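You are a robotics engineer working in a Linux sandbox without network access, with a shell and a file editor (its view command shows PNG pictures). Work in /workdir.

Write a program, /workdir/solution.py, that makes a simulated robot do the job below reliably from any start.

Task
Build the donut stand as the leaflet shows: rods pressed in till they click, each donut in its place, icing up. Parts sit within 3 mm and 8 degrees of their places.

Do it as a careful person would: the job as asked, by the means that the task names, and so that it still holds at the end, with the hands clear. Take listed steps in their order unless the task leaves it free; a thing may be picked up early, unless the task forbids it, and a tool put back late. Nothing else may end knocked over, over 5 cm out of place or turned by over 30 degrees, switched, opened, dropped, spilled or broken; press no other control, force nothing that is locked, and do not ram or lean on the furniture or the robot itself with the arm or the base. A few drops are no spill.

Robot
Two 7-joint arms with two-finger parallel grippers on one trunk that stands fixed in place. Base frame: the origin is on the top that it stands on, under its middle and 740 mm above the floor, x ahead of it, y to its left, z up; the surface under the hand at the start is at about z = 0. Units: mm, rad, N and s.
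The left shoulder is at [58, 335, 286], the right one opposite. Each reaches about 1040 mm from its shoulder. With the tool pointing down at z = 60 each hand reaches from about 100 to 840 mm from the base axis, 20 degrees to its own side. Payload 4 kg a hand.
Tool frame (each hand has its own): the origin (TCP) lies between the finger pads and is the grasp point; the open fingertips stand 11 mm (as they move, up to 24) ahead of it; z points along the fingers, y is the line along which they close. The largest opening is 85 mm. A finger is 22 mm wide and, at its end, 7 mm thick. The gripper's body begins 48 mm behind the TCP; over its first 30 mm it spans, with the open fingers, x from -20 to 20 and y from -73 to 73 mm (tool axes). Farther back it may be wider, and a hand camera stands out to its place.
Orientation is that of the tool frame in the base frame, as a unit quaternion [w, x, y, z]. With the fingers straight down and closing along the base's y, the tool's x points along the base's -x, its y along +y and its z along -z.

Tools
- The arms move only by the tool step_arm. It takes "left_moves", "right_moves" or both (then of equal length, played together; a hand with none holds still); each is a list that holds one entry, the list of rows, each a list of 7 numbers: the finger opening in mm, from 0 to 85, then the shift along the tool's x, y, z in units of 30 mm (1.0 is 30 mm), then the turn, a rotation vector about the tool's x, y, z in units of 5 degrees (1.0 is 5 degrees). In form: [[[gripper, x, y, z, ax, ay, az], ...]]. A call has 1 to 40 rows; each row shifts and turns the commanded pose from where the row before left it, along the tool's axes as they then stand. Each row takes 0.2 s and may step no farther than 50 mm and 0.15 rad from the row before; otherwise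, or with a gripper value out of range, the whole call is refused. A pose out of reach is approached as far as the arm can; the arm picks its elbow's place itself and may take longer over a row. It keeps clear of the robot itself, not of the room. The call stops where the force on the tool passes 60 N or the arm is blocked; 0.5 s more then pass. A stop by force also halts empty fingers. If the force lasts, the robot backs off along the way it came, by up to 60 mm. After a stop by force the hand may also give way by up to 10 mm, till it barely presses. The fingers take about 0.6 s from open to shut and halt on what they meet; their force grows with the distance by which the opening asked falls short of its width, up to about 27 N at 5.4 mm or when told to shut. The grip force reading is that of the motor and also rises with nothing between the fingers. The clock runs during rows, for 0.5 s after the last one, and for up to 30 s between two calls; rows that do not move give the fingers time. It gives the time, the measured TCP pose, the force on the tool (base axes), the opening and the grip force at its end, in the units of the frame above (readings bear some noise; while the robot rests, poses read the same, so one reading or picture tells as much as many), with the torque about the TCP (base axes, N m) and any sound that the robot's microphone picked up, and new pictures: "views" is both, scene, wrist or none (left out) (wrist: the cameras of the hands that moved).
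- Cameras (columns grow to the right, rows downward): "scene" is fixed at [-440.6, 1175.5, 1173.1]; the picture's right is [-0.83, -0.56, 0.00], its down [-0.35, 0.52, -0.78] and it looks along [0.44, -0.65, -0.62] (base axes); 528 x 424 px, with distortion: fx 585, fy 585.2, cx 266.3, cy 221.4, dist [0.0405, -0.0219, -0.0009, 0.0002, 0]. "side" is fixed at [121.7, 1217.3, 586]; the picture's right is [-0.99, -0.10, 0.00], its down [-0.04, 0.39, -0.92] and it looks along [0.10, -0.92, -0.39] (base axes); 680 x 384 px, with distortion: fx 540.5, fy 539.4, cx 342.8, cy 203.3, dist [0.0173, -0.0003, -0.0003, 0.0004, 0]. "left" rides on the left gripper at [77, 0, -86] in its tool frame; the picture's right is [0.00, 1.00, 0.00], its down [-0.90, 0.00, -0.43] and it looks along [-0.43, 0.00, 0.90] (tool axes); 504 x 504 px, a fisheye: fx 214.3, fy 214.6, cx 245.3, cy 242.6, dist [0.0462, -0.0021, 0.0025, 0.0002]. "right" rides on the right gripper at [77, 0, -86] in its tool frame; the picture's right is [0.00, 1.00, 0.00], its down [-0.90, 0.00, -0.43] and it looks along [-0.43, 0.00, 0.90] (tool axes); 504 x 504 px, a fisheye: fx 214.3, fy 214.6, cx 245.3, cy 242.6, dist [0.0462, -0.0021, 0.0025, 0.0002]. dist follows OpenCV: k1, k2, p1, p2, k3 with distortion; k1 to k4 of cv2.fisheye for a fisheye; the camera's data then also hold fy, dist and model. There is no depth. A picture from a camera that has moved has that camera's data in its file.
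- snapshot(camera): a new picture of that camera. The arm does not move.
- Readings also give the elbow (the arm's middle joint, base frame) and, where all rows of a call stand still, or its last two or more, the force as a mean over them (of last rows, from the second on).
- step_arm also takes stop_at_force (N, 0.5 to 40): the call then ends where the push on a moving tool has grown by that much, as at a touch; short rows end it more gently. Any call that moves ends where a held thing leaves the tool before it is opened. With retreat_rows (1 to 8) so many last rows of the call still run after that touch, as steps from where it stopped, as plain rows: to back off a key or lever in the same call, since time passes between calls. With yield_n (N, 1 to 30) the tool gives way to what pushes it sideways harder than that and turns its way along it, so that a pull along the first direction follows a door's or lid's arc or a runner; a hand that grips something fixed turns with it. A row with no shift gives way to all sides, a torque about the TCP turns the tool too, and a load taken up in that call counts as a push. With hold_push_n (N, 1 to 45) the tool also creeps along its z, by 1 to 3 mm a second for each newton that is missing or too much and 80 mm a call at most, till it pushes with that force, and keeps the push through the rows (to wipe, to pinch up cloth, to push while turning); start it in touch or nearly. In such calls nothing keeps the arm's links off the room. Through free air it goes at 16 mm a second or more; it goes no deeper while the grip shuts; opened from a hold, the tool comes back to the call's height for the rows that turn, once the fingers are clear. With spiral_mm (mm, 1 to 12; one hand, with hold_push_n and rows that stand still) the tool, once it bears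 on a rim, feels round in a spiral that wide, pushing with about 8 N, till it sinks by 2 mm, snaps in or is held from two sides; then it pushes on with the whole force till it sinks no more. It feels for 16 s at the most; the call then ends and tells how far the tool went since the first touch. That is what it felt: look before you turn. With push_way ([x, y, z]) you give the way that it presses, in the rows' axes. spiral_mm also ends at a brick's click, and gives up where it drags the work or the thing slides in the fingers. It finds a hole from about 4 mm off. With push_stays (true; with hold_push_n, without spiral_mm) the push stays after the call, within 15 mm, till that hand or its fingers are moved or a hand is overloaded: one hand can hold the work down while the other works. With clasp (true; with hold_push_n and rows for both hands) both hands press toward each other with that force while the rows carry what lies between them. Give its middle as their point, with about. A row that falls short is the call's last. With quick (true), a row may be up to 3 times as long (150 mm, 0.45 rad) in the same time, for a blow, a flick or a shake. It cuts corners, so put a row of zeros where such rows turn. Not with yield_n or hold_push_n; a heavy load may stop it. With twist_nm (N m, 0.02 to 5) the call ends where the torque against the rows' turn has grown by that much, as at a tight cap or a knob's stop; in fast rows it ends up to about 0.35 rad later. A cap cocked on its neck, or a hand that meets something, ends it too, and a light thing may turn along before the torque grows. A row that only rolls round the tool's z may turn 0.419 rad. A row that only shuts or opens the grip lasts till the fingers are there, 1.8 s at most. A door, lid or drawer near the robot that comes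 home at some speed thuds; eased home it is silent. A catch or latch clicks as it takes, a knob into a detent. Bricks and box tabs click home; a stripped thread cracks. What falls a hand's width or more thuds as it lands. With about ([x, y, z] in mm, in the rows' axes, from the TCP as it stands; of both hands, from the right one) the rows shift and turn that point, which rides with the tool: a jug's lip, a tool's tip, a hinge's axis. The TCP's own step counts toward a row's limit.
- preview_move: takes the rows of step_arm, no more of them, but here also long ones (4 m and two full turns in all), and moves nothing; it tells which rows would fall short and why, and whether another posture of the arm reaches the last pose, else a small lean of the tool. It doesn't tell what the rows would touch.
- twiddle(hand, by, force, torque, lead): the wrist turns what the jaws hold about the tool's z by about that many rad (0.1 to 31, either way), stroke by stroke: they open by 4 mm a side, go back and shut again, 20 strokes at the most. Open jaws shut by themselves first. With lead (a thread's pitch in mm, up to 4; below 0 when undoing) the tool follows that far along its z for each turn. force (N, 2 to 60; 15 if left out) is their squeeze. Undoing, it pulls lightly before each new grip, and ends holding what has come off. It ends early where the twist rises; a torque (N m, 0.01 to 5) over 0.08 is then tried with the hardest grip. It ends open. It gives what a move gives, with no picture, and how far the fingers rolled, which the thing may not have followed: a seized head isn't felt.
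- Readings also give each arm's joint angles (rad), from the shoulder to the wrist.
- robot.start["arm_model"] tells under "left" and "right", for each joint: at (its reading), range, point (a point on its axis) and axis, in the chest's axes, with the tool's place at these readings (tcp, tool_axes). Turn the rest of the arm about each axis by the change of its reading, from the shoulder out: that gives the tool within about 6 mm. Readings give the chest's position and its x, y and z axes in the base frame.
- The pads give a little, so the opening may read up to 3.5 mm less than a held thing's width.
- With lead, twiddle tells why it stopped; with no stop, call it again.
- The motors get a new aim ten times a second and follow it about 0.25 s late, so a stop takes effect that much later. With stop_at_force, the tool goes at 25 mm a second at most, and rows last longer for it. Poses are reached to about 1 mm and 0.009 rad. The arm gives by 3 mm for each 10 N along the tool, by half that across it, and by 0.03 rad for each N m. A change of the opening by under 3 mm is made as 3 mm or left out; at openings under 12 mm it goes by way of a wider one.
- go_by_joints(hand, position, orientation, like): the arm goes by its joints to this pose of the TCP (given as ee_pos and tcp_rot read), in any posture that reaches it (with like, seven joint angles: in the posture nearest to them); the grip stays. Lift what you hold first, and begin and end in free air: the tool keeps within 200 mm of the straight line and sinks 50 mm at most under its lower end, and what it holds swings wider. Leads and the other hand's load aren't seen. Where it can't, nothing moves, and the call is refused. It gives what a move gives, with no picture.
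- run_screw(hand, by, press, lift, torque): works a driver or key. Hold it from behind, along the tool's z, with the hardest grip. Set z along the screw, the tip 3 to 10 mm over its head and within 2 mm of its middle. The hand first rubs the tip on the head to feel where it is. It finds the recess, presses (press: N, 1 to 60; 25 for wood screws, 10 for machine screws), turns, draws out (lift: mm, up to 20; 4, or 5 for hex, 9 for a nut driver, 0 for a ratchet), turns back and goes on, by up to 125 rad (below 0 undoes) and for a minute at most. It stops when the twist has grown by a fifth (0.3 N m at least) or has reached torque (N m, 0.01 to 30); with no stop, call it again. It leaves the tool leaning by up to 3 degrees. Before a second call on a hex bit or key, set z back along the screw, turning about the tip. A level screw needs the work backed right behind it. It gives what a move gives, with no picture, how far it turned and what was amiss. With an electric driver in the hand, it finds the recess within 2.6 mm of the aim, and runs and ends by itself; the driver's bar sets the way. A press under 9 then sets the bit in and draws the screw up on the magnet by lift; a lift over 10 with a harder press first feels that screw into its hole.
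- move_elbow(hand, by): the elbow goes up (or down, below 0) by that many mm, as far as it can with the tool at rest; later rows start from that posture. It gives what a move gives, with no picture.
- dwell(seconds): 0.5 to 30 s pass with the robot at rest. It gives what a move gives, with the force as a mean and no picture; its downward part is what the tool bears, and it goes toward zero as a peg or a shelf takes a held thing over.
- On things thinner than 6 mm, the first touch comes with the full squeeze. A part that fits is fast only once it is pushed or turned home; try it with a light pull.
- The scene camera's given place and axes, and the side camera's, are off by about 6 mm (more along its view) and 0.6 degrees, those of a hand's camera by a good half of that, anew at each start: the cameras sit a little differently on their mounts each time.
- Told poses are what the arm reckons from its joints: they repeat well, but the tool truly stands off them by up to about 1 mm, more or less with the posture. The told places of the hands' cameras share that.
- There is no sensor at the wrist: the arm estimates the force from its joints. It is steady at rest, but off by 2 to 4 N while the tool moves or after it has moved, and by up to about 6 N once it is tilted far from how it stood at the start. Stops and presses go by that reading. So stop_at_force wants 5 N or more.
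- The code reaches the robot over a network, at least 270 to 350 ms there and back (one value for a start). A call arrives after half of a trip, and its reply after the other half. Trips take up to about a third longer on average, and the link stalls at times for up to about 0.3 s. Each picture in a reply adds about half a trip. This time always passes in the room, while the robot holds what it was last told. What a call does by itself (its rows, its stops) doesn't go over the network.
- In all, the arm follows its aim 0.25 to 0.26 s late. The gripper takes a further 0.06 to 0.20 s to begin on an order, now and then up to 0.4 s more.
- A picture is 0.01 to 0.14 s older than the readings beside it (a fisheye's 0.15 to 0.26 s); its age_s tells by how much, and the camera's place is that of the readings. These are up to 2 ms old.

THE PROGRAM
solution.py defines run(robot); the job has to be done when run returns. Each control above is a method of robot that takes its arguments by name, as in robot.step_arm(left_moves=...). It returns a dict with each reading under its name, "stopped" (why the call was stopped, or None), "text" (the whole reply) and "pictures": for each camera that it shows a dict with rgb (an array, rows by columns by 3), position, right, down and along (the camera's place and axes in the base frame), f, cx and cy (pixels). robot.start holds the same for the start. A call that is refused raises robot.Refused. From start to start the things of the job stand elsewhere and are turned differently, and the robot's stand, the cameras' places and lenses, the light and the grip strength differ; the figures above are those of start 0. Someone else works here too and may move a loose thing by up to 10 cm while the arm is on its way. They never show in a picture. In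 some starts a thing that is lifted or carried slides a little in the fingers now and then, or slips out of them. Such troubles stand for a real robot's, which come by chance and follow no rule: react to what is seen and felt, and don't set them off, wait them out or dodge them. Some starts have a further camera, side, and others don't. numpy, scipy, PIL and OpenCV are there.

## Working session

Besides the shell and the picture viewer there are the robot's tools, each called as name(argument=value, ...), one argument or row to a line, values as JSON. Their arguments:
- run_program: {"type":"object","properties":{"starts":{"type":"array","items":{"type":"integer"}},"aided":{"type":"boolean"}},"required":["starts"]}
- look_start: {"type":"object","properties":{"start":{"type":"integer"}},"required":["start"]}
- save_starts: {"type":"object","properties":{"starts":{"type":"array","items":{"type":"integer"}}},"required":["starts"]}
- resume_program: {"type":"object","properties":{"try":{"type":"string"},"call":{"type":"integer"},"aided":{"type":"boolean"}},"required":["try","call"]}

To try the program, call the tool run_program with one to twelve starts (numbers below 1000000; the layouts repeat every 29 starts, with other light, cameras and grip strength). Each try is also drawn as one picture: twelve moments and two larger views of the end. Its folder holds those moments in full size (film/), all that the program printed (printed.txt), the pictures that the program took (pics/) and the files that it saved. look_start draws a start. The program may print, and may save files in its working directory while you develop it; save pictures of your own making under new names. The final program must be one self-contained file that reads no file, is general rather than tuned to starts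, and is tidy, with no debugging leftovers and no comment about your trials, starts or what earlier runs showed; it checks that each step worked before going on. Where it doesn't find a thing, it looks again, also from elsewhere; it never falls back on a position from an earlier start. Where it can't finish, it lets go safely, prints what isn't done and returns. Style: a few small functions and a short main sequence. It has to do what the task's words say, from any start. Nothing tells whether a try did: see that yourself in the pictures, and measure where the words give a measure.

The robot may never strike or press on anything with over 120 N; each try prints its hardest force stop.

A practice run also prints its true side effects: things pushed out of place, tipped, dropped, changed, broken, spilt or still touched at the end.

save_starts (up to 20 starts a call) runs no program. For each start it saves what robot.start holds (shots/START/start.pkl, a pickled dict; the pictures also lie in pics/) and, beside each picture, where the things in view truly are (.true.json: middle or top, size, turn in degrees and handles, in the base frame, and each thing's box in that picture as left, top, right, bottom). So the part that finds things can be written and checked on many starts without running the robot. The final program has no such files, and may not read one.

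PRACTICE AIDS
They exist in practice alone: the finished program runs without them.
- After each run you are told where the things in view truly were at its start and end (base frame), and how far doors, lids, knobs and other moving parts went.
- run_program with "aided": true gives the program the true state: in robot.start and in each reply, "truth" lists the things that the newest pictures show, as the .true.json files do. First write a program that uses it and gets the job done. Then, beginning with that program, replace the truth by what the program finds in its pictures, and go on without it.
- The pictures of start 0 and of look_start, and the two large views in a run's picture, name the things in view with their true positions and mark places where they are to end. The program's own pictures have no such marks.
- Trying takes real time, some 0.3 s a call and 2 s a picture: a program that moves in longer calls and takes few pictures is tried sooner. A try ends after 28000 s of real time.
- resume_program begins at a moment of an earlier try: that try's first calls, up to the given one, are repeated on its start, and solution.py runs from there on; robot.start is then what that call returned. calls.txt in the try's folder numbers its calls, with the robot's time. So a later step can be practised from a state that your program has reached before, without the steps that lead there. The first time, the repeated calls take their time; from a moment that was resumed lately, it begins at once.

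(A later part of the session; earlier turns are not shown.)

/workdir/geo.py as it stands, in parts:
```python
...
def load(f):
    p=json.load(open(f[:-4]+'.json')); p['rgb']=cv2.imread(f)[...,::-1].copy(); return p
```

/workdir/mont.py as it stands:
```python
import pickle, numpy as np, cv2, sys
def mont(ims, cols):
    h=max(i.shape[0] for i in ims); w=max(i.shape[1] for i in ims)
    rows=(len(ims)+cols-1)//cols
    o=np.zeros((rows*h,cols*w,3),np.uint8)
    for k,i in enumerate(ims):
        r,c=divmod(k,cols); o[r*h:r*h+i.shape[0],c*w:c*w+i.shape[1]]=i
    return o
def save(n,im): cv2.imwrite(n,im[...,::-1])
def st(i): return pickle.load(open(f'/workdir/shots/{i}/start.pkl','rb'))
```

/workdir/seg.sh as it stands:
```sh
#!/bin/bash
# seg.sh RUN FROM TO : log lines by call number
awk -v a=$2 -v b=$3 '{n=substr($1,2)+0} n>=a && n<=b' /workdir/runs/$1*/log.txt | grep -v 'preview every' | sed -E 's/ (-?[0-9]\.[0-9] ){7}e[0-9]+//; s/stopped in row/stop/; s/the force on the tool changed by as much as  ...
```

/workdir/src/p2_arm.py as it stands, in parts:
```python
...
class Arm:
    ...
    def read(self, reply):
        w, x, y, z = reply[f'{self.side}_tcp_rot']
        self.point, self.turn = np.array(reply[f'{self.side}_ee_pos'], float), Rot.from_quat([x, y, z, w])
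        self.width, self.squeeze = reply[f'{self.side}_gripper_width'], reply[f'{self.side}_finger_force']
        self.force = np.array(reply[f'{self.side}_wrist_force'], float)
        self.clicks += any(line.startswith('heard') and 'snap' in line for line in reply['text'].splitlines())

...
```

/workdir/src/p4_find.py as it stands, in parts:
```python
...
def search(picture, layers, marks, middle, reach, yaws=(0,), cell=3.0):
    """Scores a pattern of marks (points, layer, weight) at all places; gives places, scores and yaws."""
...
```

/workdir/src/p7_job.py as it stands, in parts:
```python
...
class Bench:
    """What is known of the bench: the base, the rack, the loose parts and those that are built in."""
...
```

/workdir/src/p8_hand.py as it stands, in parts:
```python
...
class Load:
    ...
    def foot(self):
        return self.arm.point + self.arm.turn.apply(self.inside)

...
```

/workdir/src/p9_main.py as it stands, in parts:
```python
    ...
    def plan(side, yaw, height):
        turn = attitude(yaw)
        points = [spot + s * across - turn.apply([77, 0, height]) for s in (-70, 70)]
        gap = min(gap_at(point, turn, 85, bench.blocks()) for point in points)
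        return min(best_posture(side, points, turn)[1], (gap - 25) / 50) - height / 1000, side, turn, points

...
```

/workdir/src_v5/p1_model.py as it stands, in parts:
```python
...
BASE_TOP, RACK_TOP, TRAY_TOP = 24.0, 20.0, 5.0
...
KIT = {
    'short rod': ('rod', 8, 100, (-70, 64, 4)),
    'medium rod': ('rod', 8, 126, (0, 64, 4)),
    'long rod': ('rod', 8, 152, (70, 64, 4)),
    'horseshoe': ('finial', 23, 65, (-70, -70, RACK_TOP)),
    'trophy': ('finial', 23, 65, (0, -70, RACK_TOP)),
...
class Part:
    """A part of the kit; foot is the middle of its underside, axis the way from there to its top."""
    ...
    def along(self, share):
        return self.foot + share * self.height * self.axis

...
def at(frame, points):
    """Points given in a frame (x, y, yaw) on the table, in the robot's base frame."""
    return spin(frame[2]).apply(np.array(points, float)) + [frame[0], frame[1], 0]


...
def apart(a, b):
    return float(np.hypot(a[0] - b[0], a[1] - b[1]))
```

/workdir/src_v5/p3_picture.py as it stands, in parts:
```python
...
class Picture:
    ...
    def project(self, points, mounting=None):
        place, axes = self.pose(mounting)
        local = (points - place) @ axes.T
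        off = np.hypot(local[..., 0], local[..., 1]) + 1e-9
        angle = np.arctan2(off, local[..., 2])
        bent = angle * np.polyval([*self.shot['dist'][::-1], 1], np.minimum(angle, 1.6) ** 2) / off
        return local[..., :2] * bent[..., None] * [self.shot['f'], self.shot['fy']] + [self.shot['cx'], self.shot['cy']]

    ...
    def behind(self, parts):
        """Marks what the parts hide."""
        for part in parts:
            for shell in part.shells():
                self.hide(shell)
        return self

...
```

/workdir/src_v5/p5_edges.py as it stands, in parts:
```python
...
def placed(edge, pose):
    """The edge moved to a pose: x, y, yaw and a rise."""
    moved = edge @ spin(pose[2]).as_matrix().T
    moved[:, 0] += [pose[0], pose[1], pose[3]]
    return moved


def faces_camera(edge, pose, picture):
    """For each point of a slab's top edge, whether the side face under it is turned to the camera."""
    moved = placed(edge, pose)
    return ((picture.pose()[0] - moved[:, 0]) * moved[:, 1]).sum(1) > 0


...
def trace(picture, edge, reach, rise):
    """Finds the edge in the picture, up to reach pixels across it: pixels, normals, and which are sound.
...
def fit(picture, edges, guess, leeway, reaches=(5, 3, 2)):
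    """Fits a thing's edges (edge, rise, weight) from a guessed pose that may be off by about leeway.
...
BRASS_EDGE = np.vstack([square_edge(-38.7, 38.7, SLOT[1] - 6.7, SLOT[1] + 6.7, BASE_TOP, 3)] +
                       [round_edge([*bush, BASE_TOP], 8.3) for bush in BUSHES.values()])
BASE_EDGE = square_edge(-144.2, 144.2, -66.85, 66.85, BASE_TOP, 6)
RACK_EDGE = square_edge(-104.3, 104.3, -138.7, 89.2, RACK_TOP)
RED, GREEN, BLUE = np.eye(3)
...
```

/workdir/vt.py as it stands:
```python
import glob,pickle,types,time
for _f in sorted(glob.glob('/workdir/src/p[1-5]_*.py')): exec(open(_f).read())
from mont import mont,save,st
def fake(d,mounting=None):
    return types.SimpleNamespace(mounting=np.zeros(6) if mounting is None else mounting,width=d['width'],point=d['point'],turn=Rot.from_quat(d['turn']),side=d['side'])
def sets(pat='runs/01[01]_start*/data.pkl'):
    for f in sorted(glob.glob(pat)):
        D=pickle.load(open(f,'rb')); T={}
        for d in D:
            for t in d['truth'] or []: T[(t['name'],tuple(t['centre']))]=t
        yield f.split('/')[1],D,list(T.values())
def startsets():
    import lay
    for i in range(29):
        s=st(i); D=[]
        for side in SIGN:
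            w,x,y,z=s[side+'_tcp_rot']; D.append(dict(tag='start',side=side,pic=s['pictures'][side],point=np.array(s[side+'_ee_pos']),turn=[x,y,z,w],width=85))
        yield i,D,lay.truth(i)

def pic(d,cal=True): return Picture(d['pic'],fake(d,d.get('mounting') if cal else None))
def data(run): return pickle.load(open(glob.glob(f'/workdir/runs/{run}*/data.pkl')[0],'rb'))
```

View /workdir/v/a.png

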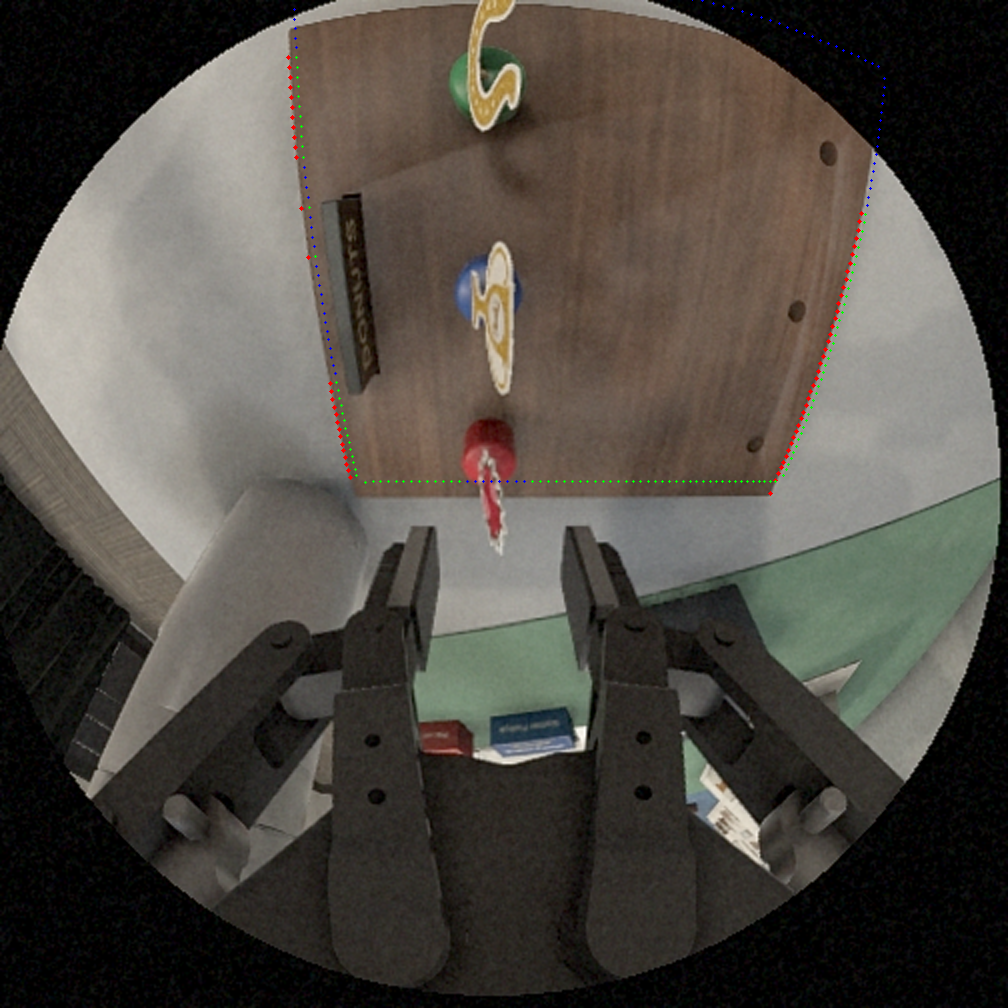

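```bash
cd /workdir && for s in 22 26; do echo == $s; grep ' rack \| stock\| again \|survey' runs/038_start$s/log.txt | cut -c1-120 | head -30; done; python3 - <<'E'
from vt import *
for s in (22,26):
    D=data(f'038_start{s}'); last=None
    for k,d in enumerate(D):
        r=[(t['centre'],t.get('turn_deg')) for t in d['truth'] if 'rose' in t['name']]
        if r and r!=last: print(s,k,d['n'],r,d['rack'] if d['rack'] is None else at(d['rack'],KIT['rose'][3]).round(1)); last=r
print(D[-1]['truth'][0])
E
```

```text
== 22
#10 t32 survey 0.78 1.17
#10 t32 stock [291.00 -238.30 252.00] 19
#65 t194 stock [291.00 -241.37 252.00] 19
#71 t209 rack [-2.29 0.22 1.03 -1.23] 1.00
#109 t279 rack [-0.34 -0.17 0.00 -0.41] 1.00
#144 t339 rack [0.49 0.37 -0.06 -0.40] 1.00
#397 t793 again base 0.49 [0.00 0.00 0.00]
#397 t793 again rack 0.90 [6.00 9.00 0.00]
#397 t793 stock [294.86 -231.95 252.97] 19
#679 t1317 rack [-3.18 0.61 -0.32 -0.09] 0.64
#740 t1442 again base 0.39 [0.00 0.00 0.00]
#740 t1442 again rack 0.92 [3.00 0.00 0.00]
#740 t1442 stock [291.67 -231.34 252.65] 19
#746 t1456 rack [-3.23 -9.80 0.09 0.13] 1.00
#763 t1504 again base 0.40 [-6.00 3.00 0.00]
#763 t1504 again rack 0.85 [3.00 6.00 0.00]
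#763 t1504 stock [288.44 -241.14 252.74] 19
#769 t1517 rack [-0.44 -0.16 -0.04 -0.28] 0.96
#786 t1562 again base 0.40 [0.00 0.00 0.00]
#786 t1562 again rack 0.86 [3.00 -3.00 0.00]
#786 t1562 stock [288.00 -241.30 252.71] 19
#792 t1576 rack [-0.00 0.22 -0.03 0.06] 0.97
#809 t1619 again base 0.41 [0.00 0.00 0.00]
#809 t1619 again rack 0.87 [6.00 6.00 0.00]
#809 t1619 stock [288.00 -241.08 252.67] 19
#815 t1631 rack [0.05 -0.23 -0.00 -0.11] 0.96
#832 t1673 again base 0.43 [0.00 0.00 0.00]
#832 t1673 again rack 0.86 [6.00 6.00 0.00]
#832 t1673 stock [288.05 -241.31 252.67] 19
#838 t1684 rack [0.13 -0.23 0.07 0.29] 0.97
== 26
#10 t32 survey 0.83 1.23
#10 t32 stock [339.00 -280.80 256.00] 19
#61 t173 stock [339.00 -279.94 256.00] 19
#67 t186 rack [-0.95 -0.90 -0.67 -0.31] 1.00
#102 t246 rack [0.84 -0.91 -0.05 0.21] 1.00
#139 t314 rack [-1.52 0.47 0.03 -0.41] 1.00
#628 t1236 rack [1.00 -2.00 0.03 -0.14] 1.00
#648 t1274 rack [0.35 0.06 -0.02 -0.01] 1.00
#663 t1316 again base 0.46 [3.00 3.00 0.00]
#663 t1316 again rack 0.92 [0.00 12.00 0.00]
#663 t1316 stock [338.72 -271.21 255.32] 19
#669 t1330 rack [1.35 -0.32 0.10 0.08] 0.64
#769 t1496 again base 0.55 [-3.00 3.00 0.00]
#769 t1496 again rack 0.93 [-3.00 -6.00 0.00]
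#769 t1496 stock [340.08 -271.54 255.41] 19
#775 t1508 rack [0.84 -0.22 -0.34 0.16] 0.47
#775 t1508 TROUBLE the rack is not where it was
#785 t1540 again base 0.55 [-3.00 3.00 0.00]
#785 t1540 again rack 0.93 [-3.00 -6.00 0.00]
#785 t1540 stock [340.08 -271.54 255.41] 19
#791 t1552 rack [0.83 -0.21 -0.37 -1.19] 0.48
#791 t1552 TROUBLE the rack is not where it was
#801 t1584 again base 0.36 [0.00 3.00 0.00]
#801 t1584 again rack 0.89 [0.00 -3.00 0.00]
#801 t1584 stock [340.08 -271.54 255.41] 19
#807 t1595 rack [0.74 -0.19 -0.33 -0.12] 0.48
#807 t1595 TROUBLE the rack is not where it was
#817 t1627 again base 0.36 [0.00 3.00 0.00]
#817 t1627 again rack 0.89 [0.00 -3.00 0.00]
#817 t1627 stock [340.08 -271.54 255.41] 19
22 0 5 [([201.0, -289.0, 51.0], None)] None
22 87 693 [([351.0, 15.0, 173.0], None)] [ 204.  -277.3   20. ]
22 88 735 [([444.0, 22.0, 8.0], None)] [ 204.  -277.3   20. ]
26 0 5 [([253.0, -334.0, 51.0], None)] None
26 21 153 [([253.0, -333.0, 51.0], None)] [ 251.9 -331.2   20. ]
26 81 648 [([253.0, -333.0, 111.0], None)] [ 252.9 -333.3   20. ]
26 82 658 [([253.0, -333.0, 51.0], None)] [ 253.3 -333.2   20. ]
26 86 683 [([150.0, 94.0, 173.0], None)] [ 254.7 -321.6   20. ]
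26 87 764 [([104.0, 149.0, 8.0], None)] [ 254.7 -321.6   20. ]
{'name': 'marble base', 'centre': [252.0, 58.0, 12.0], 'size': [290.0, 135.0, 24.0], 'yaw': 152.0, 'tilt': 0, 'foot_top_z': [0.0, 24.0]}
```

```bash
cd /workdir && awk '{n=substr($1,2)+0} n>=635 && n<=645' runs/038_start26/log.txt | cut -c1-330; echo; awk '{n=substr($1,2)+0} n>=745 && n<=753' runs/038_start27/log.txt | cut -c1-330; echo; ./seg.sh 038_start23 630 672 150 | grep -v ' dwel'
```

```text
#635 t1248  . step l 253.2 -333.2 72.8 F -0.8 -0.4 -1.0 w 22.80 40.70 1.3 1.2 -0.0 0.6 0.0 1.3 0.5 e455 
#636 t1249  . step l 252.9 -333.6 127.8 F 0.5 0.0 0.6 w 22.80 40.60 1.3 1.1 -0.0 0.5 0.0 1.5 0.5 e468 
#637 t1251  . step l 224.7 -237.1 248.2 F 0.1 0.0 0.6 w 22.80 40.90 1.3 0.7 -0.0 1.0 0.0 1.4 0.5 e600 
#637 t1251 set 180 0.74
#638 t1259  . go_b l 161.3 88.6 247.3 F 0.6 -0.6 0.8 w 22.80 40.80 2.7 -0.3 1.3 2.1 0.3 1.1 2.0 e685 
#639 t1259  . preview every row is in reach
#640 t1260  . step l 160.7 88.1 202.7 F -0.4 0.3 0.8 w 22.80 40.70 2.9 -0.3 1.5 2.2 0.4 1.0 2.0 e689 
#641 t1262  . step l 161.6 87.9 174.2 F 0.3 1.5 1.1 w 22.80 41.00 3.1 -0.4 1.6 2.3 0.5 0.9 1.9 e677 left hand out of reach, approached as far as the arm can: row 1 (row 1: joint 1 at its end (1 is at the shoulder); short by 4.0 mm and 0.0 rad)
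#641 t1262 TROUBLE the left hand did not get to [162.  88. 170.] (out of reach)
#642 t1263  . step l 161.3 88.3 219.8 F -0.3 -0.9 -0.5 w 22.80 41.00 2.9 -0.4 1.4 2.2 0.4 1.1 1.9 e679 
#643 t1264  . step l 161.8 87.4 290.7 F -0.2 1.4 0.6 w 22.80 40.70 2.7 -0.4 1.1 2.0 0.4 1.3 1.9 e676 
#643 t1264 set 180 0.70
#644 t1271  . go_b l 224.9 -237.1 247.5 F -0.1 0.5 1.3 w 22.80 40.70 1.3 0.7 -0.0 1.0 0.0 1.4 0.5 e601 
#645 t1271  . preview every row is in reach

#745 t1315  . step l 182.0 -238.1 323.8 F 0.1 -0.9 -0.9 w 6.00 39.30 1.8 0.5 0.8 1.4 -0.5 1.1 -2.6 e657 
#745 t1315 set 0 1.35
#746 t1315 REFUSED go_by_joints it found no way there; nothing moved
#747 t1315  . preview every row is in reach
#748 t1318  . step l 231.0 -4.0 324.0 F -0.9 -2.4 1.2 w 6.00 39.40 2.4 0.8 2.1 1.9 -0.7 1.4 -3.1 e568 
#749 t1318  . preview every row is in reach
#750 t1320  . step l 231.9 -3.8 277.8 F 0.9 0.0 1.3 w 6.00 40.00 2.4 0.9 2.1 2.0 -0.8 1.3 -3.0 e554 
#751 t1322  . step l 231.9 -3.6 142.5 F -0.3 -2.0 -0.5 w 6.00 39.50 2.3 0.8 1.6 2.3 -1.0 0.8 -3.0 e564 left hand out of reach, approached as far as the arm can: row 4 (row 4: the arm would meet the robot's body; short by 11.0 mm and 0.0 rad)
#751 t1322 TROUBLE the left hand did not get to [231.  -5. 131.] (out of reach)
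#752 t1323  . step l 231.8 -4.1 220.3 F 1.5 -0.5 -0.6 w 6.00 39.40 2.4 0.9 1.9 2.1 -0.9 1.1 -3.0 e547 
#753 t1324  . step l 231.5 -3.9 290.6 F 0.3 -0.8 -0.3 w 6.00 39.70 2.4 0.9 2.1 2.0 -0.8 1.3 -3.0 e554 
#753 t1324 set 0 0.83

#630 t1263  . step l 297.9 447.6 101.1 F 1.8 0.4 1.0 w 67.10 0.10 
#631 t1264  . step l 293.9 449.9 85.7 F 2.3 -0.9 2.5 w 67.10 0.00 
#632 t1265  . step l 294.9 449.9 70.3 F 2.4 -1.2 3.0 w 67.10 0.00 
#633 t1268  . step l 294.3 449.8 31.5 F 1.9 -0.9 1.8 w 67.10 0.00 
#634 t1268 picture 85
#634 t1268 ring 0.83 [0.00 0.00 0.00] [0.45 0.36 4.58] 0.79
#635 t1271  . step l 294.5 449.6 31.8 F 1.9 -1.3 3.0 w 49.90 1.40 
#639 t1277 felt 49 49.90 1.20
#639 t1277 grip 49.90 1.00 [-0.16 -0.27 1.06]
#640 t1279  . step l 295.5 449.6 56.7 F 1.4 0.2 2.1 w 49.90 1.00 
#641 t1280  . step l 294.1 449.8 91.4 F 2.2 -0.3 1.3 w 49.90 0.70 
#642 t1282  . step l 297.5 447.9 246.2 F 0.2 -0.4 2.6 w 49.30 0.10 heard: thud | stop 4: the held thing left the tool
#646 t1287 picture 86
#646 t1287 TROUBLE it slipped out of the fingers
#647 t1289  . step l 297.9 447.8 290.3 F 1.3 -2.1 1.3 w 49.30 0.10 
#648 t1297  . go_b l 149.8 820.0 350.1 F 2.0 -0.1 -0.8 w 49.30 0.10 
#649 t1300  . go_b r 330.4 -619.6 329.8 F 0.8 -0.3 -2.1 w 67.10 0.00 
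#650 t1300 picture 87
#651 t1305  . go_b r 330.1 -199.8 329.9 F 0.8 -1.7 -1.0 w 67.10 0.10 
#652 t1305 picture 88
#653 t1311  . go_b r 149.4 -820.1 349.5 F 0.9 -0.4 -1.1 w 67.10 0.00 
#654 t1316  . go_b l 330.1 220.1 329.3 F 1.2 -0.2 -1.5 w 49.30 0.10 
#655 t1316 picture 89
#655 t1316 again base 0.51 [0.00 3.00 0.00]
#655 t1316 again rack 0.88 [3.00 0.00 0.00]
#655 t1316 stock [335.14 -245.81 257.23] 18
#656 t1323  . go_b l 149.9 820.3 350.7 F 0.7 -0.6 -0.2 w 49.30 0.00 
#657 t1326  . go_b r 259.8 -469.4 329.8 F 0.0 -0.4 -0.2 w 67.10 0.10 
#658 t1326 picture 90
#659 t1332  . go_b r 260.2 -50.2 330.1 F 1.3 -0.3 0.1 w 67.10 0.00 
#660 t1332 picture 91
#661 t1340  . go_b r 150.0 -820.2 349.8 F 0.0 0.0 -0.7 w 67.10 0.00 
#662 t1344  . go_b l 259.6 369.8 330.2 F 1.1 0.0 0.1 w 49.30 0.10 
#663 t1344 picture 92
#663 t1344 again base 0.51 [0.00 3.00 0.00]
#663 t1344 again rack 0.92 [3.00 3.00 0.00]
#663 t1344 stock [335.14 -245.81 257.23] 18
#664 t1350  . go_b l 149.2 820.0 350.7 F -0.8 0.3 0.8 w 49.30 0.00 
#665 t1353  . go_b r 400.3 -770.0 329.3 F 1.5 -0.9 -0.8 w 67.10 0.00 
#666 t1353 picture 93
#667 t1358  . go_b r 400.0 -349.9 330.2 F 0.1 -2.2 -0.7 w 67.10 0.00 
#668 t1358 picture 94
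#669 t1362  . go_b r 150.1 -820.0 350.1 F 1.5 -0.3 -0.1 w 67.10 0.10 
#670 t1369  . go_b l 400.4 70.4 330.2 F 1.5 0.0 -1.1 w 49.30 0.10 
#671 t1369 picture 95
#671 t1369 again base 0.51 [0.00 3.00 0.00]
#671 t1369 again rack 0.92 [3.00 3.00 0.00]
#671 t1369 stock [335.14 -245.81 257.23] 18
#671 t1369 TROUBLE it is not to be seen, or no hand has room at it
#672 t1373  . step l 400.3 70.5 329.9 F 1.5 0.0 -1.1 w 49.30 0.00 
```

```bash
cd /workdir && python3 - <<'E'
from vt import *
from PIL import Image
D=data('038_start23')
for k in (85,86,89,92):
    print(k,[t for t in D[k]['truth'] if 'straw' in t['name'] and t['centre'][1]>300])
ims=[]
for k in (86,92):
    d=D[k]; p=pic(d); u,v=p.project(np.array([261.,440,18])).astype(int); h=70
    u=np.clip(u,h,504-h); v=np.clip(v,h,504-h)
    ims.append(cv2.resize(d['pic']['rgb'][v-h:v+h,u-h:u+h],None,fx=3,fy=3,interpolation=cv2.INTER_CUBIC))
Image.fromarray(np.hstack(ims)).save('v/a.png')
E
```

```text
85 [{'name': 'strawberry ring donut', 'centre': [291.0, 455.0, 18.0], 'size': [54.0, 51.0, 26.0], 'yaw': -136.0, 'tilt': 0, 'foot_top_z': [5.0, 31.0]}]
86 [{'name': 'strawberry ring donut', 'centre': [261.0, 440.0, 18.0], 'size': [54.0, 51.0, 26.0], 'yaw': 140.0, 'tilt': 180, 'foot_top_z': [5.0, 31.0]}]
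89 [{'name': 'strawberry ring donut', 'centre': [261.0, 440.0, 18.0], 'size': [54.0, 51.0, 26.0], 'yaw': 140.0, 'tilt': 180, 'foot_top_z': [5.0, 31.0]}]
92 [{'name': 'strawberry ring donut', 'centre': [261.0, 440.0, 18.0], 'size': [54.0, 51.0, 26.0], 'yaw': 140.0, 'tilt': 180, 'foot_top_z': [5.0, 31.0]}]
```

View /workdir/v/a.png

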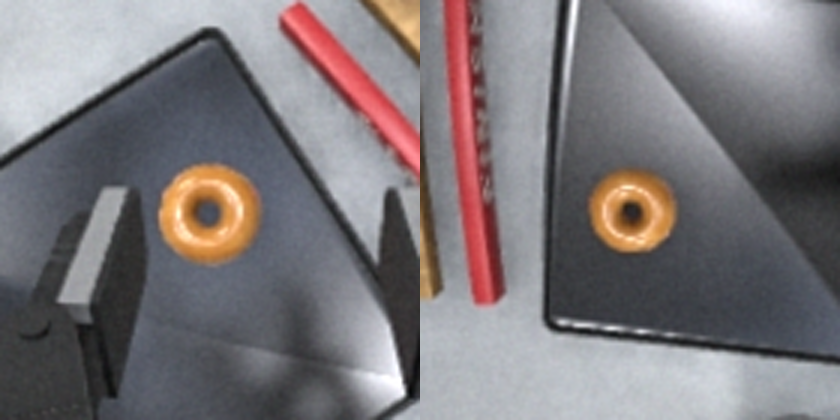

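```bash
cd /workdir && cat > slips.py <<'E'
import glob,re,sys
rows=[]
for f in sorted(sum((glob.glob(f'/workdir/runs/{r}*/log.txt') for r in sys.argv[1:]),[])):
    L=open(f).read().split('\n'); cur=None; name=None
    for l in L:
        if ' take ' in l: name=l.split()[3]; pitch=l.split()[5]
        if ' grip ' in l and name in('strawberry','vanilla','chocolate'):
            cur=dict(run=f.split('/')[3],n=l.split()[0],name=name,pitch=pitch,w=float(l.split()[3]),F=[float(l.split()[4])],slip=None,k=[]); rows.append(cur)
        elif cur and (m:=re.search(r' \. (\w+) \w (\S+) (\S+) (\S+) F .* w (\S+) (\S+)',l)):
            if float(m[5])>55: cur=None; continue
            cur['F'].append(float(m[6])); cur['k'].append(m[1][0]+m[4].split('.')[0])
        if cur and ('slipped' in l): cur['slip']=l.split()[0]; cur=None
import numpy as np
print(len(rows))
g=np.array([np.median(r['F'][:4]) for r in rows]); print('median force quantiles',np.percentile(g,[0,5,10,25,50,75,90,100]))
for r in rows:
    if r['slip'] or np.median(r['F'][:4])<1.15: print(r['run'],r['n'],r['name'][:4],r['pitch'],r['w'],'SLIP' if r['slip'] else '',' '.join(f'{k}:{x}' for k,x in zip(['']+r['k'],r['F']))[:150])
E
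python3 slips.py 030 038
```

```text
102
median force quantiles [0.1    0.75   0.85   1.     1.35   1.8875 2.645  3.4   ]
030_start0 #300 stra -28 50.0  :0.9 s56:1.3 s90:1.0 s246:1.0 g246:0.9 s200:1.2 s194:1.4 s195:0.5 s171:1.2 s155:0.9 s70:1.5 s63:0.7
030_start0 #482 choc -36 48.8  :0.7 s55:1.0 s90:0.5 s245:1.2 g246:0.9 s200:1.0 s169:1.4 s170:1.4 s145:1.0 s128:0.9 s95:1.3 s87:1.1
030_start0 #519 choc -36 48.4  :1.9 s55:1.1 s91:0.7 s246:0.4 d246:1.0 s246:0.9 s200:0.8 s194:1.5 s194:0.7 s171:0.8 s154:1.2 s121:1.0 s114:1.3
030_start0 #595 stra -36 49.2  :0.6 s56:0.7 s90:1.3 s244:0.8 g245:0.9 s200:1.0 s221:1.3 s221:0.8 s197:1.2 s181:1.1 s148:1.3 s141:1.5
030_start19 #297 stra -36 49.6  :0.6 s56:0.8 s91:0.6 s246:0.6 s245:0.9 s200:0.8 s195:0.9 s195:1.0 s171:0.9 s154:0.7 s70:1.1 s62:1.0
030_start19 #555 vani -36 49.2  :1.3 s56:0.8 s91:0.9 s245:1.1 g245:1.0 s201:1.0 s220:1.2 s220:1.1 s198:1.7 s181:1.3 s122:0.9 s114:0.9
030_start19 #591 stra -36 49.6  :1.4 s55:0.6 s90:0.8 s245:1.0 g245:0.9 s199:1.0 s222:1.3 s221:1.2 s197:0.8 s180:1.0 s147:0.7 s140:0.8
038_start12 #315 stra -28 49.6  :1.3 s56:1.4 s92:0.8 s246:0.9 s246:1.3 s200:0.6 s195:1.2 s195:0.6 s172:1.1 s155:1.4 s70:0.7 s63:0.7
038_start12 #390 vani -36 49.6  :0.9 s56:1.0 s92:0.9 s246:1.1 g245:0.5 s200:1.1 s167:1.1 s167:1.0 s145:1.0 s128:1.4 s69:0.6 s62:1.1
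038_start12 #426 vani -36 49.6  :1.0 s36:0.4 d36:0.7 s55:0.4 d55:1.0 s91:1.0 s246:0.1 d245:0.8 g245:1.3 s200:1.1 s194:0.5 s194:1.0 s171:0.9 s154:0.3 d154:0.7 s95:0.6 s87:1.0
038_start12 #468 stra -36 49.6  :0.6 s56:0.8 s91:0.9 s246:1.0 g245:1.4 s200:0.7 s221:0.9 s220:0.6 s197:0.9 s181:0.6 s96:0.8 s88:1.0
038_start12 #504 choc -36 49.6  :1.0 s56:1.4 s90:1.2 s246:0.7 s246:0.3 d246:0.6 s200:1.1 s169:0.7 s169:1.3 s144:0.8 s128:0.0 d128:1.6 s95:1.1 s87:0.3 d88:0.9
038_start12 #546 choc -36 49.9  :1.1 s55:1.1 s90:0.9 s246:1.6 g245:1.2 s200:0.7 s196:0.8 s196:1.1 s172:0.7 s155:0.7 s123:0.5 s115:1.7
038_start12 #620 stra -36 49.9  :1.6 s56:0.8 s89:1.2 s245:0.8 g246:0.8 s200:0.3 d200:1.3 s221:0.6 s221:0.9 s197:0.4 d198:1.0 s181:0.4 d181:1.0 s149:0.6 s141:1.0
038_start20 #298 stra -36 49.2  :1.1 s56:1.1 s91:1.4 s246:0.7 g245:1.0 s245:1.4 s200:1.0 s195:1.2 s195:0.5 s172:1.1 s155:0.8 s71:0.4 d71:1.0 s63:0.9
038_start20 #337 choc -28 49.6  :1.4 s56:0.7 s91:0.8 s246:1.1 g245:0.6 s200:1.1 s221:1.3 s221:0.6 s198:1.0 s180:0.3 d180:0.8 s70:1.0 s62:1.2
038_start20 #616 stra -36 47.6 SLIP :3.1 s55:9.6 s82:0.1 d82:0.2 d82:0.0 d82:0.1 s90:0.0 d90:0.1 d90:0.0 d90:0.1 s244:0.0 d244:0.1 d244:0.0 d244:0.0
038_start21 #283 stra -28 49.2  :1.9 s56:0.9 s91:1.1 s246:0.9 g246:0.7 s200:1.6 s194:0.4 d194:0.8 s194:0.7 s172:1.4 s153:1.2 s69:0.9 s61:1.0
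038_start21 #465 choc -36 49.2  :1.3 s56:1.1 s91:0.5 s246:0.9 g245:1.0 s200:1.6 s168:0.6 s169:1.0 s146:1.3 s129:1.1 s95:0.5 s88:1.2
038_start21 #501 choc -36 49.2  :0.7 s56:1.4 s91:1.1 s246:0.9 s245:1.2 s201:0.9 s194:1.6 s195:1.3 s171:1.5 s155:1.8 s122:1.3 s114:1.5
038_start23 #292 stra -36 49.3  :0.9 s55:0.6 s90:1.0 s245:0.5 g245:0.4 d245:0.2 d245:0.8 s200:0.2 d200:1.0 s194:0.7 s194:0.2 d194:0.6 s171:0.8 s154:1.0 s70:1.0 s61:0.6
038_start23 #333 choc -36 49.3  :1.3 s55:1.2 s90:0.7 s245:0.9 g246:1.0 s200:0.9 s221:0.9 s221:1.2 s198:0.9 s181:0.3 d181:1.9 s72:1.1 s64:0.9
038_start23 #370 vani -36 49.5  :1.0 s55:1.4 s90:1.0 s246:0.6 g245:2.1 s199:1.6 s170:0.9 s170:1.6 s146:1.5 s129:1.8 s71:1.4 s63:2.0
038_start23 #406 vani -36 49.9 SLIP :1.4 s56:0.1 d56:0.1 d56:0.0 d56:0.0 s56:0.1 d56:0.1 d56:0.0 d56:0.0 s90:0.2 d90:0.0 d90:0.0 d90:0.1
038_start23 #447 vani -36 49.5  :1.5 s55:0.8 s91:0.8 s245:0.9 s245:0.7 s201:1.4 s194:1.3 s194:0.8 s171:1.3 s155:0.2 d155:0.6 s96:1.7 s88:1.3
038_start23 #565 choc -36 49.3  :1.3 s56:0.8 s91:0.9 s245:1.4 g245:1.2 s200:0.6 s195:1.6 s195:0.8 s172:0.9 s155:0.6 s123:0.8 s115:0.9
038_start23 #639 stra -36 49.9 SLIP :1.0 s56:1.0 s91:0.7 s246:0.1 d246:0.1 d246:0.1 d246:0.2
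038_start24 #329 choc -36 49.0  :0.9 s55:0.8 s91:1.1 s246:1.1 g245:0.4 d245:0.7 s200:0.1 d200:0.8 s220:0.4 d220:0.8 s220:0.6 s198:0.8 s181:0.4 d181:0.9 s72:0.7 s64:0.5
038_start24 #369 vani -36 49.0  :0.3 d31:1.2 s55:1.2 s91:0.7 s246:0.9 g245:0.7 s200:1.3 s169:0.7 s169:1.4 s145:1.0 s130:0.8 s71:1.7 s63:1.1
038_start24 #481 choc -36 49.8  :1.2 s55:1.0 s90:1.4 s245:1.0 g246:1.9 s200:1.8 s169:1.5 s169:1.4 s145:1.4 s130:1.3 s97:1.7 s89:1.0
038_start25 #319 choc -36 49.7  :1.4 s55:0.7 s90:1.0 s244:0.9 g244:0.8 s199:1.0 s221:1.2 s221:1.1 s197:0.6 s180:1.1 s72:0.9 s64:1.1
038_start25 #427 stra -36 49.2  :1.0 s55:0.5 s90:0.8 s245:0.9 g245:0.5 s200:0.6 s219:0.6 s220:1.1 s197:0.8 s179:0.6 s94:0.7 s87:0.7
038_start25 #537 vani -36 49.2  :0.5 s56:0.9 s90:1.0 s245:0.8 g245:0.4 d245:0.6 s200:0.6 s220:0.7 s220:0.9 s197:1.0 s182:0.5 s123:1.5 s115:1.0
038_start25 #576 stra -36 49.2  :0.9 s57:0.6 s90:0.8 s246:0.9 s246:1.1 s201:0.8 s221:0.8 s221:1.0 s197:0.8 s181:0.8 s148:0.8 s141:1.1
038_start26 #523 choc -36 49.6  :0.9 s56:0.7 s90:1.2 s246:0.9 g380:1.5 g245:0.8 s200:0.7 s195:0.6 s195:1.3 s171:0.9 s154:0.7 s122:0.4 d122:0.7 s122:0.9 s115:1.4
038_start27 #413 vani -36 49.1  :0.7 s56:0.7 s90:0.7 s246:1.2 s245:1.0 s200:0.4 d200:0.7 s194:0.9 s194:1.3 s172:0.5 s154:1.4 s96:0.9 s88:1.1
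038_start27 #488 choc -36 49.1  :1.2 s56:0.4 d55:0.7 s90:0.6 s246:1.0 g245:1.0 s200:1.2 s169:0.5 s169:0.9 s145:1.0 s130:0.5 s97:1.6 s89:1.0
```

```bash
cd /workdir && cat > slips2.py <<'E'
import glob,re,sys,collections
tot=collections.Counter()
for f in sorted(sum((glob.glob(f'/workdir/runs/{r}*/log.txt') for r in sys.argv[1:]),[])):
    L=open(f).read().split('\n'); cur=None; name=None; out=[]; k=0
    for l in L:
        if ' take ' in l: name=' '.join(l.split()[3:5]).replace(' left','').replace(' right','')
        if ' grip ' in l and name: cur=float(l.split()[1][1:]); k+=1; tot[name.split()[-1]]+=1; seq=[]
        elif cur and (m:=re.search(r't(\d+)  \. (\w+) \w (\S+) (\S+) (\S+) F .* w (\S+) (\S+)',l)):
            if m[2]=='dwel': continue
            seq.append(f'{m[2][0]}{float(m[5]):.0f}')
            donut=name in('strawberry','vanilla','chocolate')
            if len(seq)<=7 and ('left the tool' in l or 'thud' in l or (not donut and float(m[6])<2)):
                out.append(f'   grip {k} {name} t{cur:.0f} +{float(m[1])-cur:.0f}s {seq} w{m[6]} f{m[7]} '+('thud' if 'thud' in l else '')); cur=None
    print(f.split('/')[3],k); print('\n'.join(out)) if out else 0
print(tot)
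E
python3 slips2.py 020 023 030 038
```

```text
020_start1 20
020_start2 22
020_start3 15
   grip 15 strawberry t955 +8s ['s58', 's93', 's248', 's248'] w48.90 f0.10 thud
020_start4 19
020_start5 20
020_start6 3
020_start7 2
020_start8 3
   grip 1 medium rod t205 +12s ['s112', 's254', 's303', 's303'] w0.00 f28.50 thud
023_start10 20
   grip 13 chocolate t983 +3s ['s58'] w46.80 f0.20 
023_start11 16
   grip 7 strawberry t583 +1s ['s46'] w56.80 f0.10 
023_start12 2
   grip 1 medium rod t223 +3s ['s112', 's254'] w0.00 f24.40 
023_start13 11
023_start14 19
023_start15 16
   grip 9 chocolate t772 +7s ['s58', 's94', 's249', 'g224'] w47.40 f1.90 
023_start16 19
023_start17 13
023_start18 19
   grip 7 strawberry t531 +1s ['s38'] w48.00 f1.90 
023_start9 19
030_start0 19
030_start12 2
   grip 2 long rod t284 +11s ['s138', 's280', 's330', 'g356'] w0.00 f24.80 thud
030_start19 19
030_start8 1
   grip 1 medium rod t216 +10s ['s112', 's254', 's304', 's302'] w0.00 f26.20 thud
038_start12 20
   grip 5 disc t494 +2s ['s70'] w32.50 f2.30 
   grip 11 vanilla t886 +1s ['s36'] w49.60 f0.40 
   grip 15 vanilla t1199 +2s ['s56'] w49.30 f1.60 
038_start20 20
   grip 7 strawberry t635 +6s ['s56', 's91', 's246', 'g246'] w49.20 f1.00 
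   grip 15 strawberry t1214 +3s ['s55', 's83'] w48.80 f0.10 
038_start21 19
038_start22 23
038_start23 16
   grip 10 vanilla t857 +2s ['s56'] w49.30 f0.10 
   grip 16 strawberry t1277 +5s ['s57', 's91', 's246'] w49.30 f0.10 thud
038_start24 20
   grip 13 chocolate t958 +2s ['s56'] w55.10 f1.70 
038_start25 19
038_start26 17
038_start27 20
038_start8 6
Counter({'rod': 91, 'disc': 79, 'vanilla': 79, 'chocolate': 75, 'strawberry': 74, 'rose': 29, 'sign': 18, 'horseshoe': 17, 'trophy': 17})
```

```bash
cd /workdir && cp -r src src_v6
cat > fr.py <<'E'
# frame refit test data
import re,sys
from vt import *
for _f in sorted(glob.glob('/workdir/src/p[6-8]_*.py')): exec(open(_f).read())
def note(*a): pass
def cases(runs,which):
    for f in sorted(sum((glob.glob(f'/workdir/runs/{r}*/log.txt') for r in runs),[])):
        L=open(f).read().split('\n'); D=pickle.load(open(f.replace('log.txt','data.pkl'),'rb'))
        for a,b in zip(L,L[1:]):
            if ' picture ' in a and b.split()[2:3]==[which]:
                k=int(a.split()[-1]); d=D[k]; B=Bench.__new__(Bench); B.base,B.rack=d['base'].copy(),d['rack'].copy()
                B.loose=[Part(n,x.copy(),y) for n,x,y in d['loose']]; B.built=[Part(n,x.copy(),y) for n,x,y in d['built']]
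                p=pic(d).behind(B.loose+B.built)
                if which=='base':
                    goal=B.goal(*d['step']); level=max([r.along(1)[2] for r in B.built if apart(r.foot,goal.foot)<10],default=BASE_TOP)
                    p.behind([Part(goal.name,np.array([*goal.foot[:2],level+(55 if level==BASE_TOP else 35)]),goal.yaw)])
                yield f.split('/')[3],k,d,B,p
E
cat > t9.py <<'E'
from fr import *
SH=np.array(list(itertools.product((0,-9,9),(0,-9,9),(0,-4,4),(0,))))
def edges_of(which,guess,p):
    if which=='base':
        return [(BRASS_EDGE,BLUE,1),(BASE_EDGE[~faces_camera(BASE_EDGE,guess,p)],-(RED+GREEN+BLUE)/3,0.7)],[2,2,0.5,1],(4,2)
    e=RACK_EDGE.copy(); e[faces_camera(e,guess,p),0,2]=0
    return [(e,BLUE,1)],[4,4,2,0.5],(7,4,2)
which=sys.argv[1]; rng=np.random.default_rng(0); n=0
for run,k,d,B,p in cases(sys.argv[2:],which):
    g=np.array([*getattr(B,which),0]); E,lw,re_=edges_of(which,g,p)
    t=time.time(); pose,share=fit(p,E,g,lw,re_); n+=1
    if share<0.85:
        seen=sum(trace(p,placed(e,g),2,r)[3].sum() for e,r,_ in E if len(e))
        best=max((fit(p,E,pose+s,lw,re_) for s in SH),key=lambda f:f[1])
        T=[t_ for t_ in d['truth'] if 'base' in t_['name']]
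        tr=np.round(np.array([*T[0]['centre'][:2],T[0]['yaw']])-g[:3],1) if T and which=='base' else None
        if tr is not None: tr[2]=(tr[2]+180)%360-180
        print(run[4:],k,d['step'],'seen',seen,'|',(pose-g).round(1),round(share,2),'|',(best[0]-g).round(1),round(best[1],2),'| truth',tr,round(time.time()-t,1))
print(n)
E
timeout 550 python3 t9.py base 038
```

```text
start12 63 ('strawberry', 'middle') seen 54 | [ 2.1 -0.  -0.   0.2] 0.85 | [ 2.1 -0.  -0.   0.3] 0.86 | truth [ 0.7 -1.  -0.2] 0.5
start21 26 ('disc', 'left') seen 71 | [-15.5  -1.1   5.8   0.7] 0.78 | [-15.4  -1.3   5.7   0.5] 0.92 | truth [-14.9  -2.2   5.9] 0.6
start23 26 ('disc', 'left') seen 31 | [ 0.4 -0.4  0.2  0.1] 0.52 | [ 0.4 -0.4  0.2  0.2] 0.52 | truth [ 0.5 -1.2  0.5] 0.6
start23 38 ('strawberry', 'left') seen 25 | [ 0.3 -0.3  0.3  0.5] 0.43 | [ 0.2 -0.2  0.3  0.8] 0.43 | truth [ 0.2 -1.3  0.5] 0.5
start23 48 ('vanilla', 'right') seen 150 | [ 0.5  0.4 -0.2  3. ] 0.74 | [ 0.6  0.4 -0.2  3.1] 0.73 | truth [0.4 1.3 0.5] 0.6
start23 61 ('vanilla', 'left') seen 11 | [-0.4 -0.8  0.2  0.2] 0.2 | [-8.6 -6.7  0.3  0.1] 0.22 | truth [-0.1  0.9  0.7] 0.5
start23 76 ('chocolate', 'left') seen 10 | [-0.1  0.1  0.1  0.1] 0.14 | [-1.8 -1.2  0.2 -0. ] 0.18 | truth [-0.8  0.8  0.6] 0.4
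start24 33 ('disc', 'right') seen 39 | [-0.7 -1.6  0.1  0.6] 0.68 | [-0.6 -1.6  0.1  0.9] 0.68 | truth [-1.5  0.6  0.2] 0.5
start24 47 ('vanilla', 'right') seen 42 | [ 0.3 -0.2 -0.   0.3] 0.7 | [ 0.4 -0.3 -0.1  0.6] 0.7 | truth [-0.4  1.9  0. ] 0.5
start24 57 ('strawberry', 'middle') seen 54 | [ 1.2  0.4 -0.1  0.2] 0.83 | [ 1.3  0.4 -0.1  0.2] 0.83 | truth [-0.1  1.   0. ] 0.6
start24 62 ('chocolate', 'right') seen 41 | [-0.2 -1.2  0.1  0.3] 0.67 | [-0.2 -1.2  0.1  0.5] 0.68 | truth [-1.3  0.6  0.2] 0.5
start25 48 ('vanilla', 'right') seen 4 | [ 0.5 -0.2 -0.  -0. ] 0.05 | [ 0.3  0.2 -0.1 -0. ] 0.07 | truth [ 0.9  0.9 -0.5] 0.3
start26 47 ('vanilla', 'right') seen 10 | [-1.4 -1.9  0.  -0.2] 0.2 | [ -1.5 -10.5  -3.8   4.6] 0.23 | truth [-2.  -0.8  0.2] 0.4
start27 43 ('strawberry', 'left') seen 95 | [ 0.1  0.2 -0.   0.2] 0.8 | [ 0.1  0.1 -0.   0.2] 0.83 | truth [ 2.6 -1.   0.4] 0.5
start8 26 ('disc', 'left') seen 122 | [-6.9  1.   2.2 -0.3] 0.4 | [-7.2  1.   2.4 -0.3] 0.98 | truth [-5.8 -0.1  2.3] 0.5
166
```

```bash
cd /workdir && cat > t10.py <<'E'
from fr import *
SH=np.array(list(itertools.product((0,-9,9),(0,-9,9),(0,-4,4),(0,))))
def fit_base(p,g):
    return fit(p,[(BRASS_EDGE,BLUE,1),(BASE_EDGE[~faces_camera(BASE_EDGE,g,p)],-(RED+GREEN+BLUE)/3,0.7)],g,[2,2,0.5,1],(4,2))
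def fit_rack(p,g):
    e=RACK_EDGE.copy(); e[faces_camera(e,g,p),0,2]=0
    return fit(p,[(e,BLUE,1)],g,[4,4,2,0.5],(7,4,2))
def locate(p,old,F,spot):
    pose,share=F(p,[*old,0])
    if share<0.85:
        rough=spot(p,old,110,old[2]+np.arange(-30,31,3))[1]
        f=max((F(p,[*frame,0]+s) for frame in (old,rough) for s in SH),key=lambda f:f[1])
        f=F(p,[*f[0][:3],0])
        if f[1]>max(0.6,share+0.1): return f
    return pose,share
which=sys.argv[1]; mag=float(sys.argv[2]); rng=np.random.default_rng(0); R=[]
F,spot=(fit_base,spot_base) if which=='base' else (fit_rack,spot_rack)
for i,(run,k,d,B,p) in enumerate(cases(sys.argv[4:],which)):
    if i%int(sys.argv[3]): continue
    ref,s0=locate(p,getattr(B,which),F,spot)
    if s0<0.6: print('low',run,k,round(s0,2),(ref[:3]-getattr(B,which)).round(1)); continue
    a=rng.uniform(0,6.3); off=np.array([mag*np.cos(a),mag*np.sin(a),rng.uniform(-1,1)*min(20,mag/2.5)])
    t=time.time(); pose,s=locate(p,ref[:3]+off,F,spot); e=(pose-ref)[:3]
    ok=np.hypot(*e[:2])<1.5 and abs(e[2])<1; R.append(ok)
    if not ok: print(run,k,d['step'],round(s0,2),off.round(0),'->',e.round(1),round(s,2),round(time.time()-t,1))
print(which,mag,np.sum(R),len(R))
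E
(timeout 550 python3 t10.py base 14 3 038 > v/o1.txt; timeout 300 python3 t10.py base 70 4 038 >> v/o1.txt) & (timeout 550 python3 t10.py rack 11 1 038 > v/o2.txt;  timeout 300 python3 t10.py rack 60 2 038 >> v/o2.txt); wait; cat v/o1.txt v/o2.txt
```

```text
low 038_start25 48 0.05 [ 0.5 -0.2 -0. ]
base 14.0 55 55
038_start12 73 ('chocolate', 'left') 0.95 [-54. -44.   9.] -> [-51.2 -48.7   9.1] 0.07 1.2
038_start21 58 ('strawberry', 'middle') 0.89 [-52. -47.  -5.] -> [-55.4 -46.8  -4.6] 0.04 0.9
038_start21 78 ('strawberry', 'middle') 0.93 [70. -0. 19.] -> [69.5  2.7 19.3] 0.01 1.0
038_start21 88 ('sign', 'slot') 0.93 [-27. -65.   6.] -> [-27.7 -63.2   6. ] 0.03 1.1
low 038_start23 26 0.52 [ 0.4 -0.4  0.2]
038_start23 43 ('chocolate', 'middle') 0.97 [ 65. -27.  -6.] -> [ 64.5 -27.2  -5.7] 0.0 0.9
038_start23 71 ('chocolate', 'right') 0.92 [-63. -31.  -7.] -> [-63.9 -30.7  -7.1] 0.13 1.4
038_start24 33 ('disc', 'right') 0.68 [-55.  44.  16.] -> [-54.   46.6  15.6] 0.01 1.1
038_start25 78 ('strawberry', 'middle') 0.98 [  8.  70. -18.] -> [  6.4  69.6 -16.5] 0.07 1.1
038_start26 42 ('chocolate', 'middle') 0.93 [-21.  67.   7.] -> [-21.9  66.8   6.9] 0.02 1.0
base 70.0 32 41
rack 11.0 73 73
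rack 60.0 37 37
```

```bash
cd /workdir && cat > near.py <<'E'
# near.py RUN:name ... : plan views of a thing from the nearest pictures after it has fallen
import sys
from vt import *
from PIL import Image
ims=[]
for a in sys.argv[1:]:
    run,name=a.split(':'); D=data(run); T=None; c=[]
    for k,d in enumerate(D):
        for t in d['truth'] or []:
            if name in t['name']: T=t
        if T and T['tilt']>40:
            p=pic(d); P=np.array(T['centre']); px=p.project(P)
            if np.hypot(*(px-250))<235 and p.open[int(px[1]),int(px[0])]: c.append((np.linalg.norm(p.pose()[0]-P),k,T))
    c.sort(key=lambda x:x[0]); seen=[]
    for dist,k,T in c:
        if any(abs(dist-s)<5 for s in seen): continue
        seen.append(dist); print(run,k,round(dist),T)
        _,rgb,_=pic(D[k]).plan(np.array(T['centre']),60,0.4); ims.append(np.clip(rgb,0,255).astype(np.uint8)[::-1])
        if len(seen)==3: break
Image.fromarray(mont(ims,3)).save('v/a.png')
E
python3 near.py 038_start22:rose 038_start26:rose 023_start15:rose
```

```text
038_start22 102 409 {'name': 'rose finial', 'centre': [444.0, 22.0, 8.0], 'size': [42.0, 23.0, 61.0], 'yaw': -60.0, 'tilt': 101, 'foot_top_z': [-12.0, 28.0]}
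038_start22 97 432 {'name': 'rose finial', 'centre': [444.0, 22.0, 8.0], 'size': [42.0, 23.0, 61.0], 'yaw': -60.0, 'tilt': 101, 'foot_top_z': [-12.0, 28.0]}
038_start22 114 454 {'name': 'rose finial', 'centre': [444.0, 22.0, 8.0], 'size': [42.0, 23.0, 61.0], 'yaw': -60.0, 'tilt': 101, 'foot_top_z': [-12.0, 28.0]}
038_start26 92 511 {'name': 'rose finial', 'centre': [104.0, 149.0, 8.0], 'size': [42.0, 23.0, 61.0], 'yaw': 14.0, 'tilt': 101, 'foot_top_z': [-12.0, 28.0]}
038_start26 104 618 {'name': 'rose finial', 'centre': [104.0, 149.0, 8.0], 'size': [42.0, 23.0, 61.0], 'yaw': 14.0, 'tilt': 101, 'foot_top_z': [-12.0, 28.0]}
038_start26 100 746 {'name': 'rose finial', 'centre': [104.0, 149.0, 8.0], 'size': [42.0, 23.0, 61.0], 'yaw': 14.0, 'tilt': 101, 'foot_top_z': [-12.0, 28.0]}
023_start15 94 143 {'name': 'rose finial', 'centre': [211.0, -709.0, 30.0], 'size': [42.0, 23.0, 61.0], 'yaw': -32.0, 'tilt': 95, 'foot_top_z': [12.0, 47.0]}
023_start15 93 206 {'name': 'rose finial', 'centre': [211.0, -709.0, 30.0], 'size': [42.0, 23.0, 61.0], 'yaw': -32.0, 'tilt': 95, 'foot_top_z': [12.0, 47.0]}
023_start15 96 434 {'name': 'rose finial', 'centre': [211.0, -709.0, 30.0], 'size': [42.0, 23.0, 61.0], 'yaw': -32.0, 'tilt': 95, 'foot_top_z': [12.0, 47.0]}
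```

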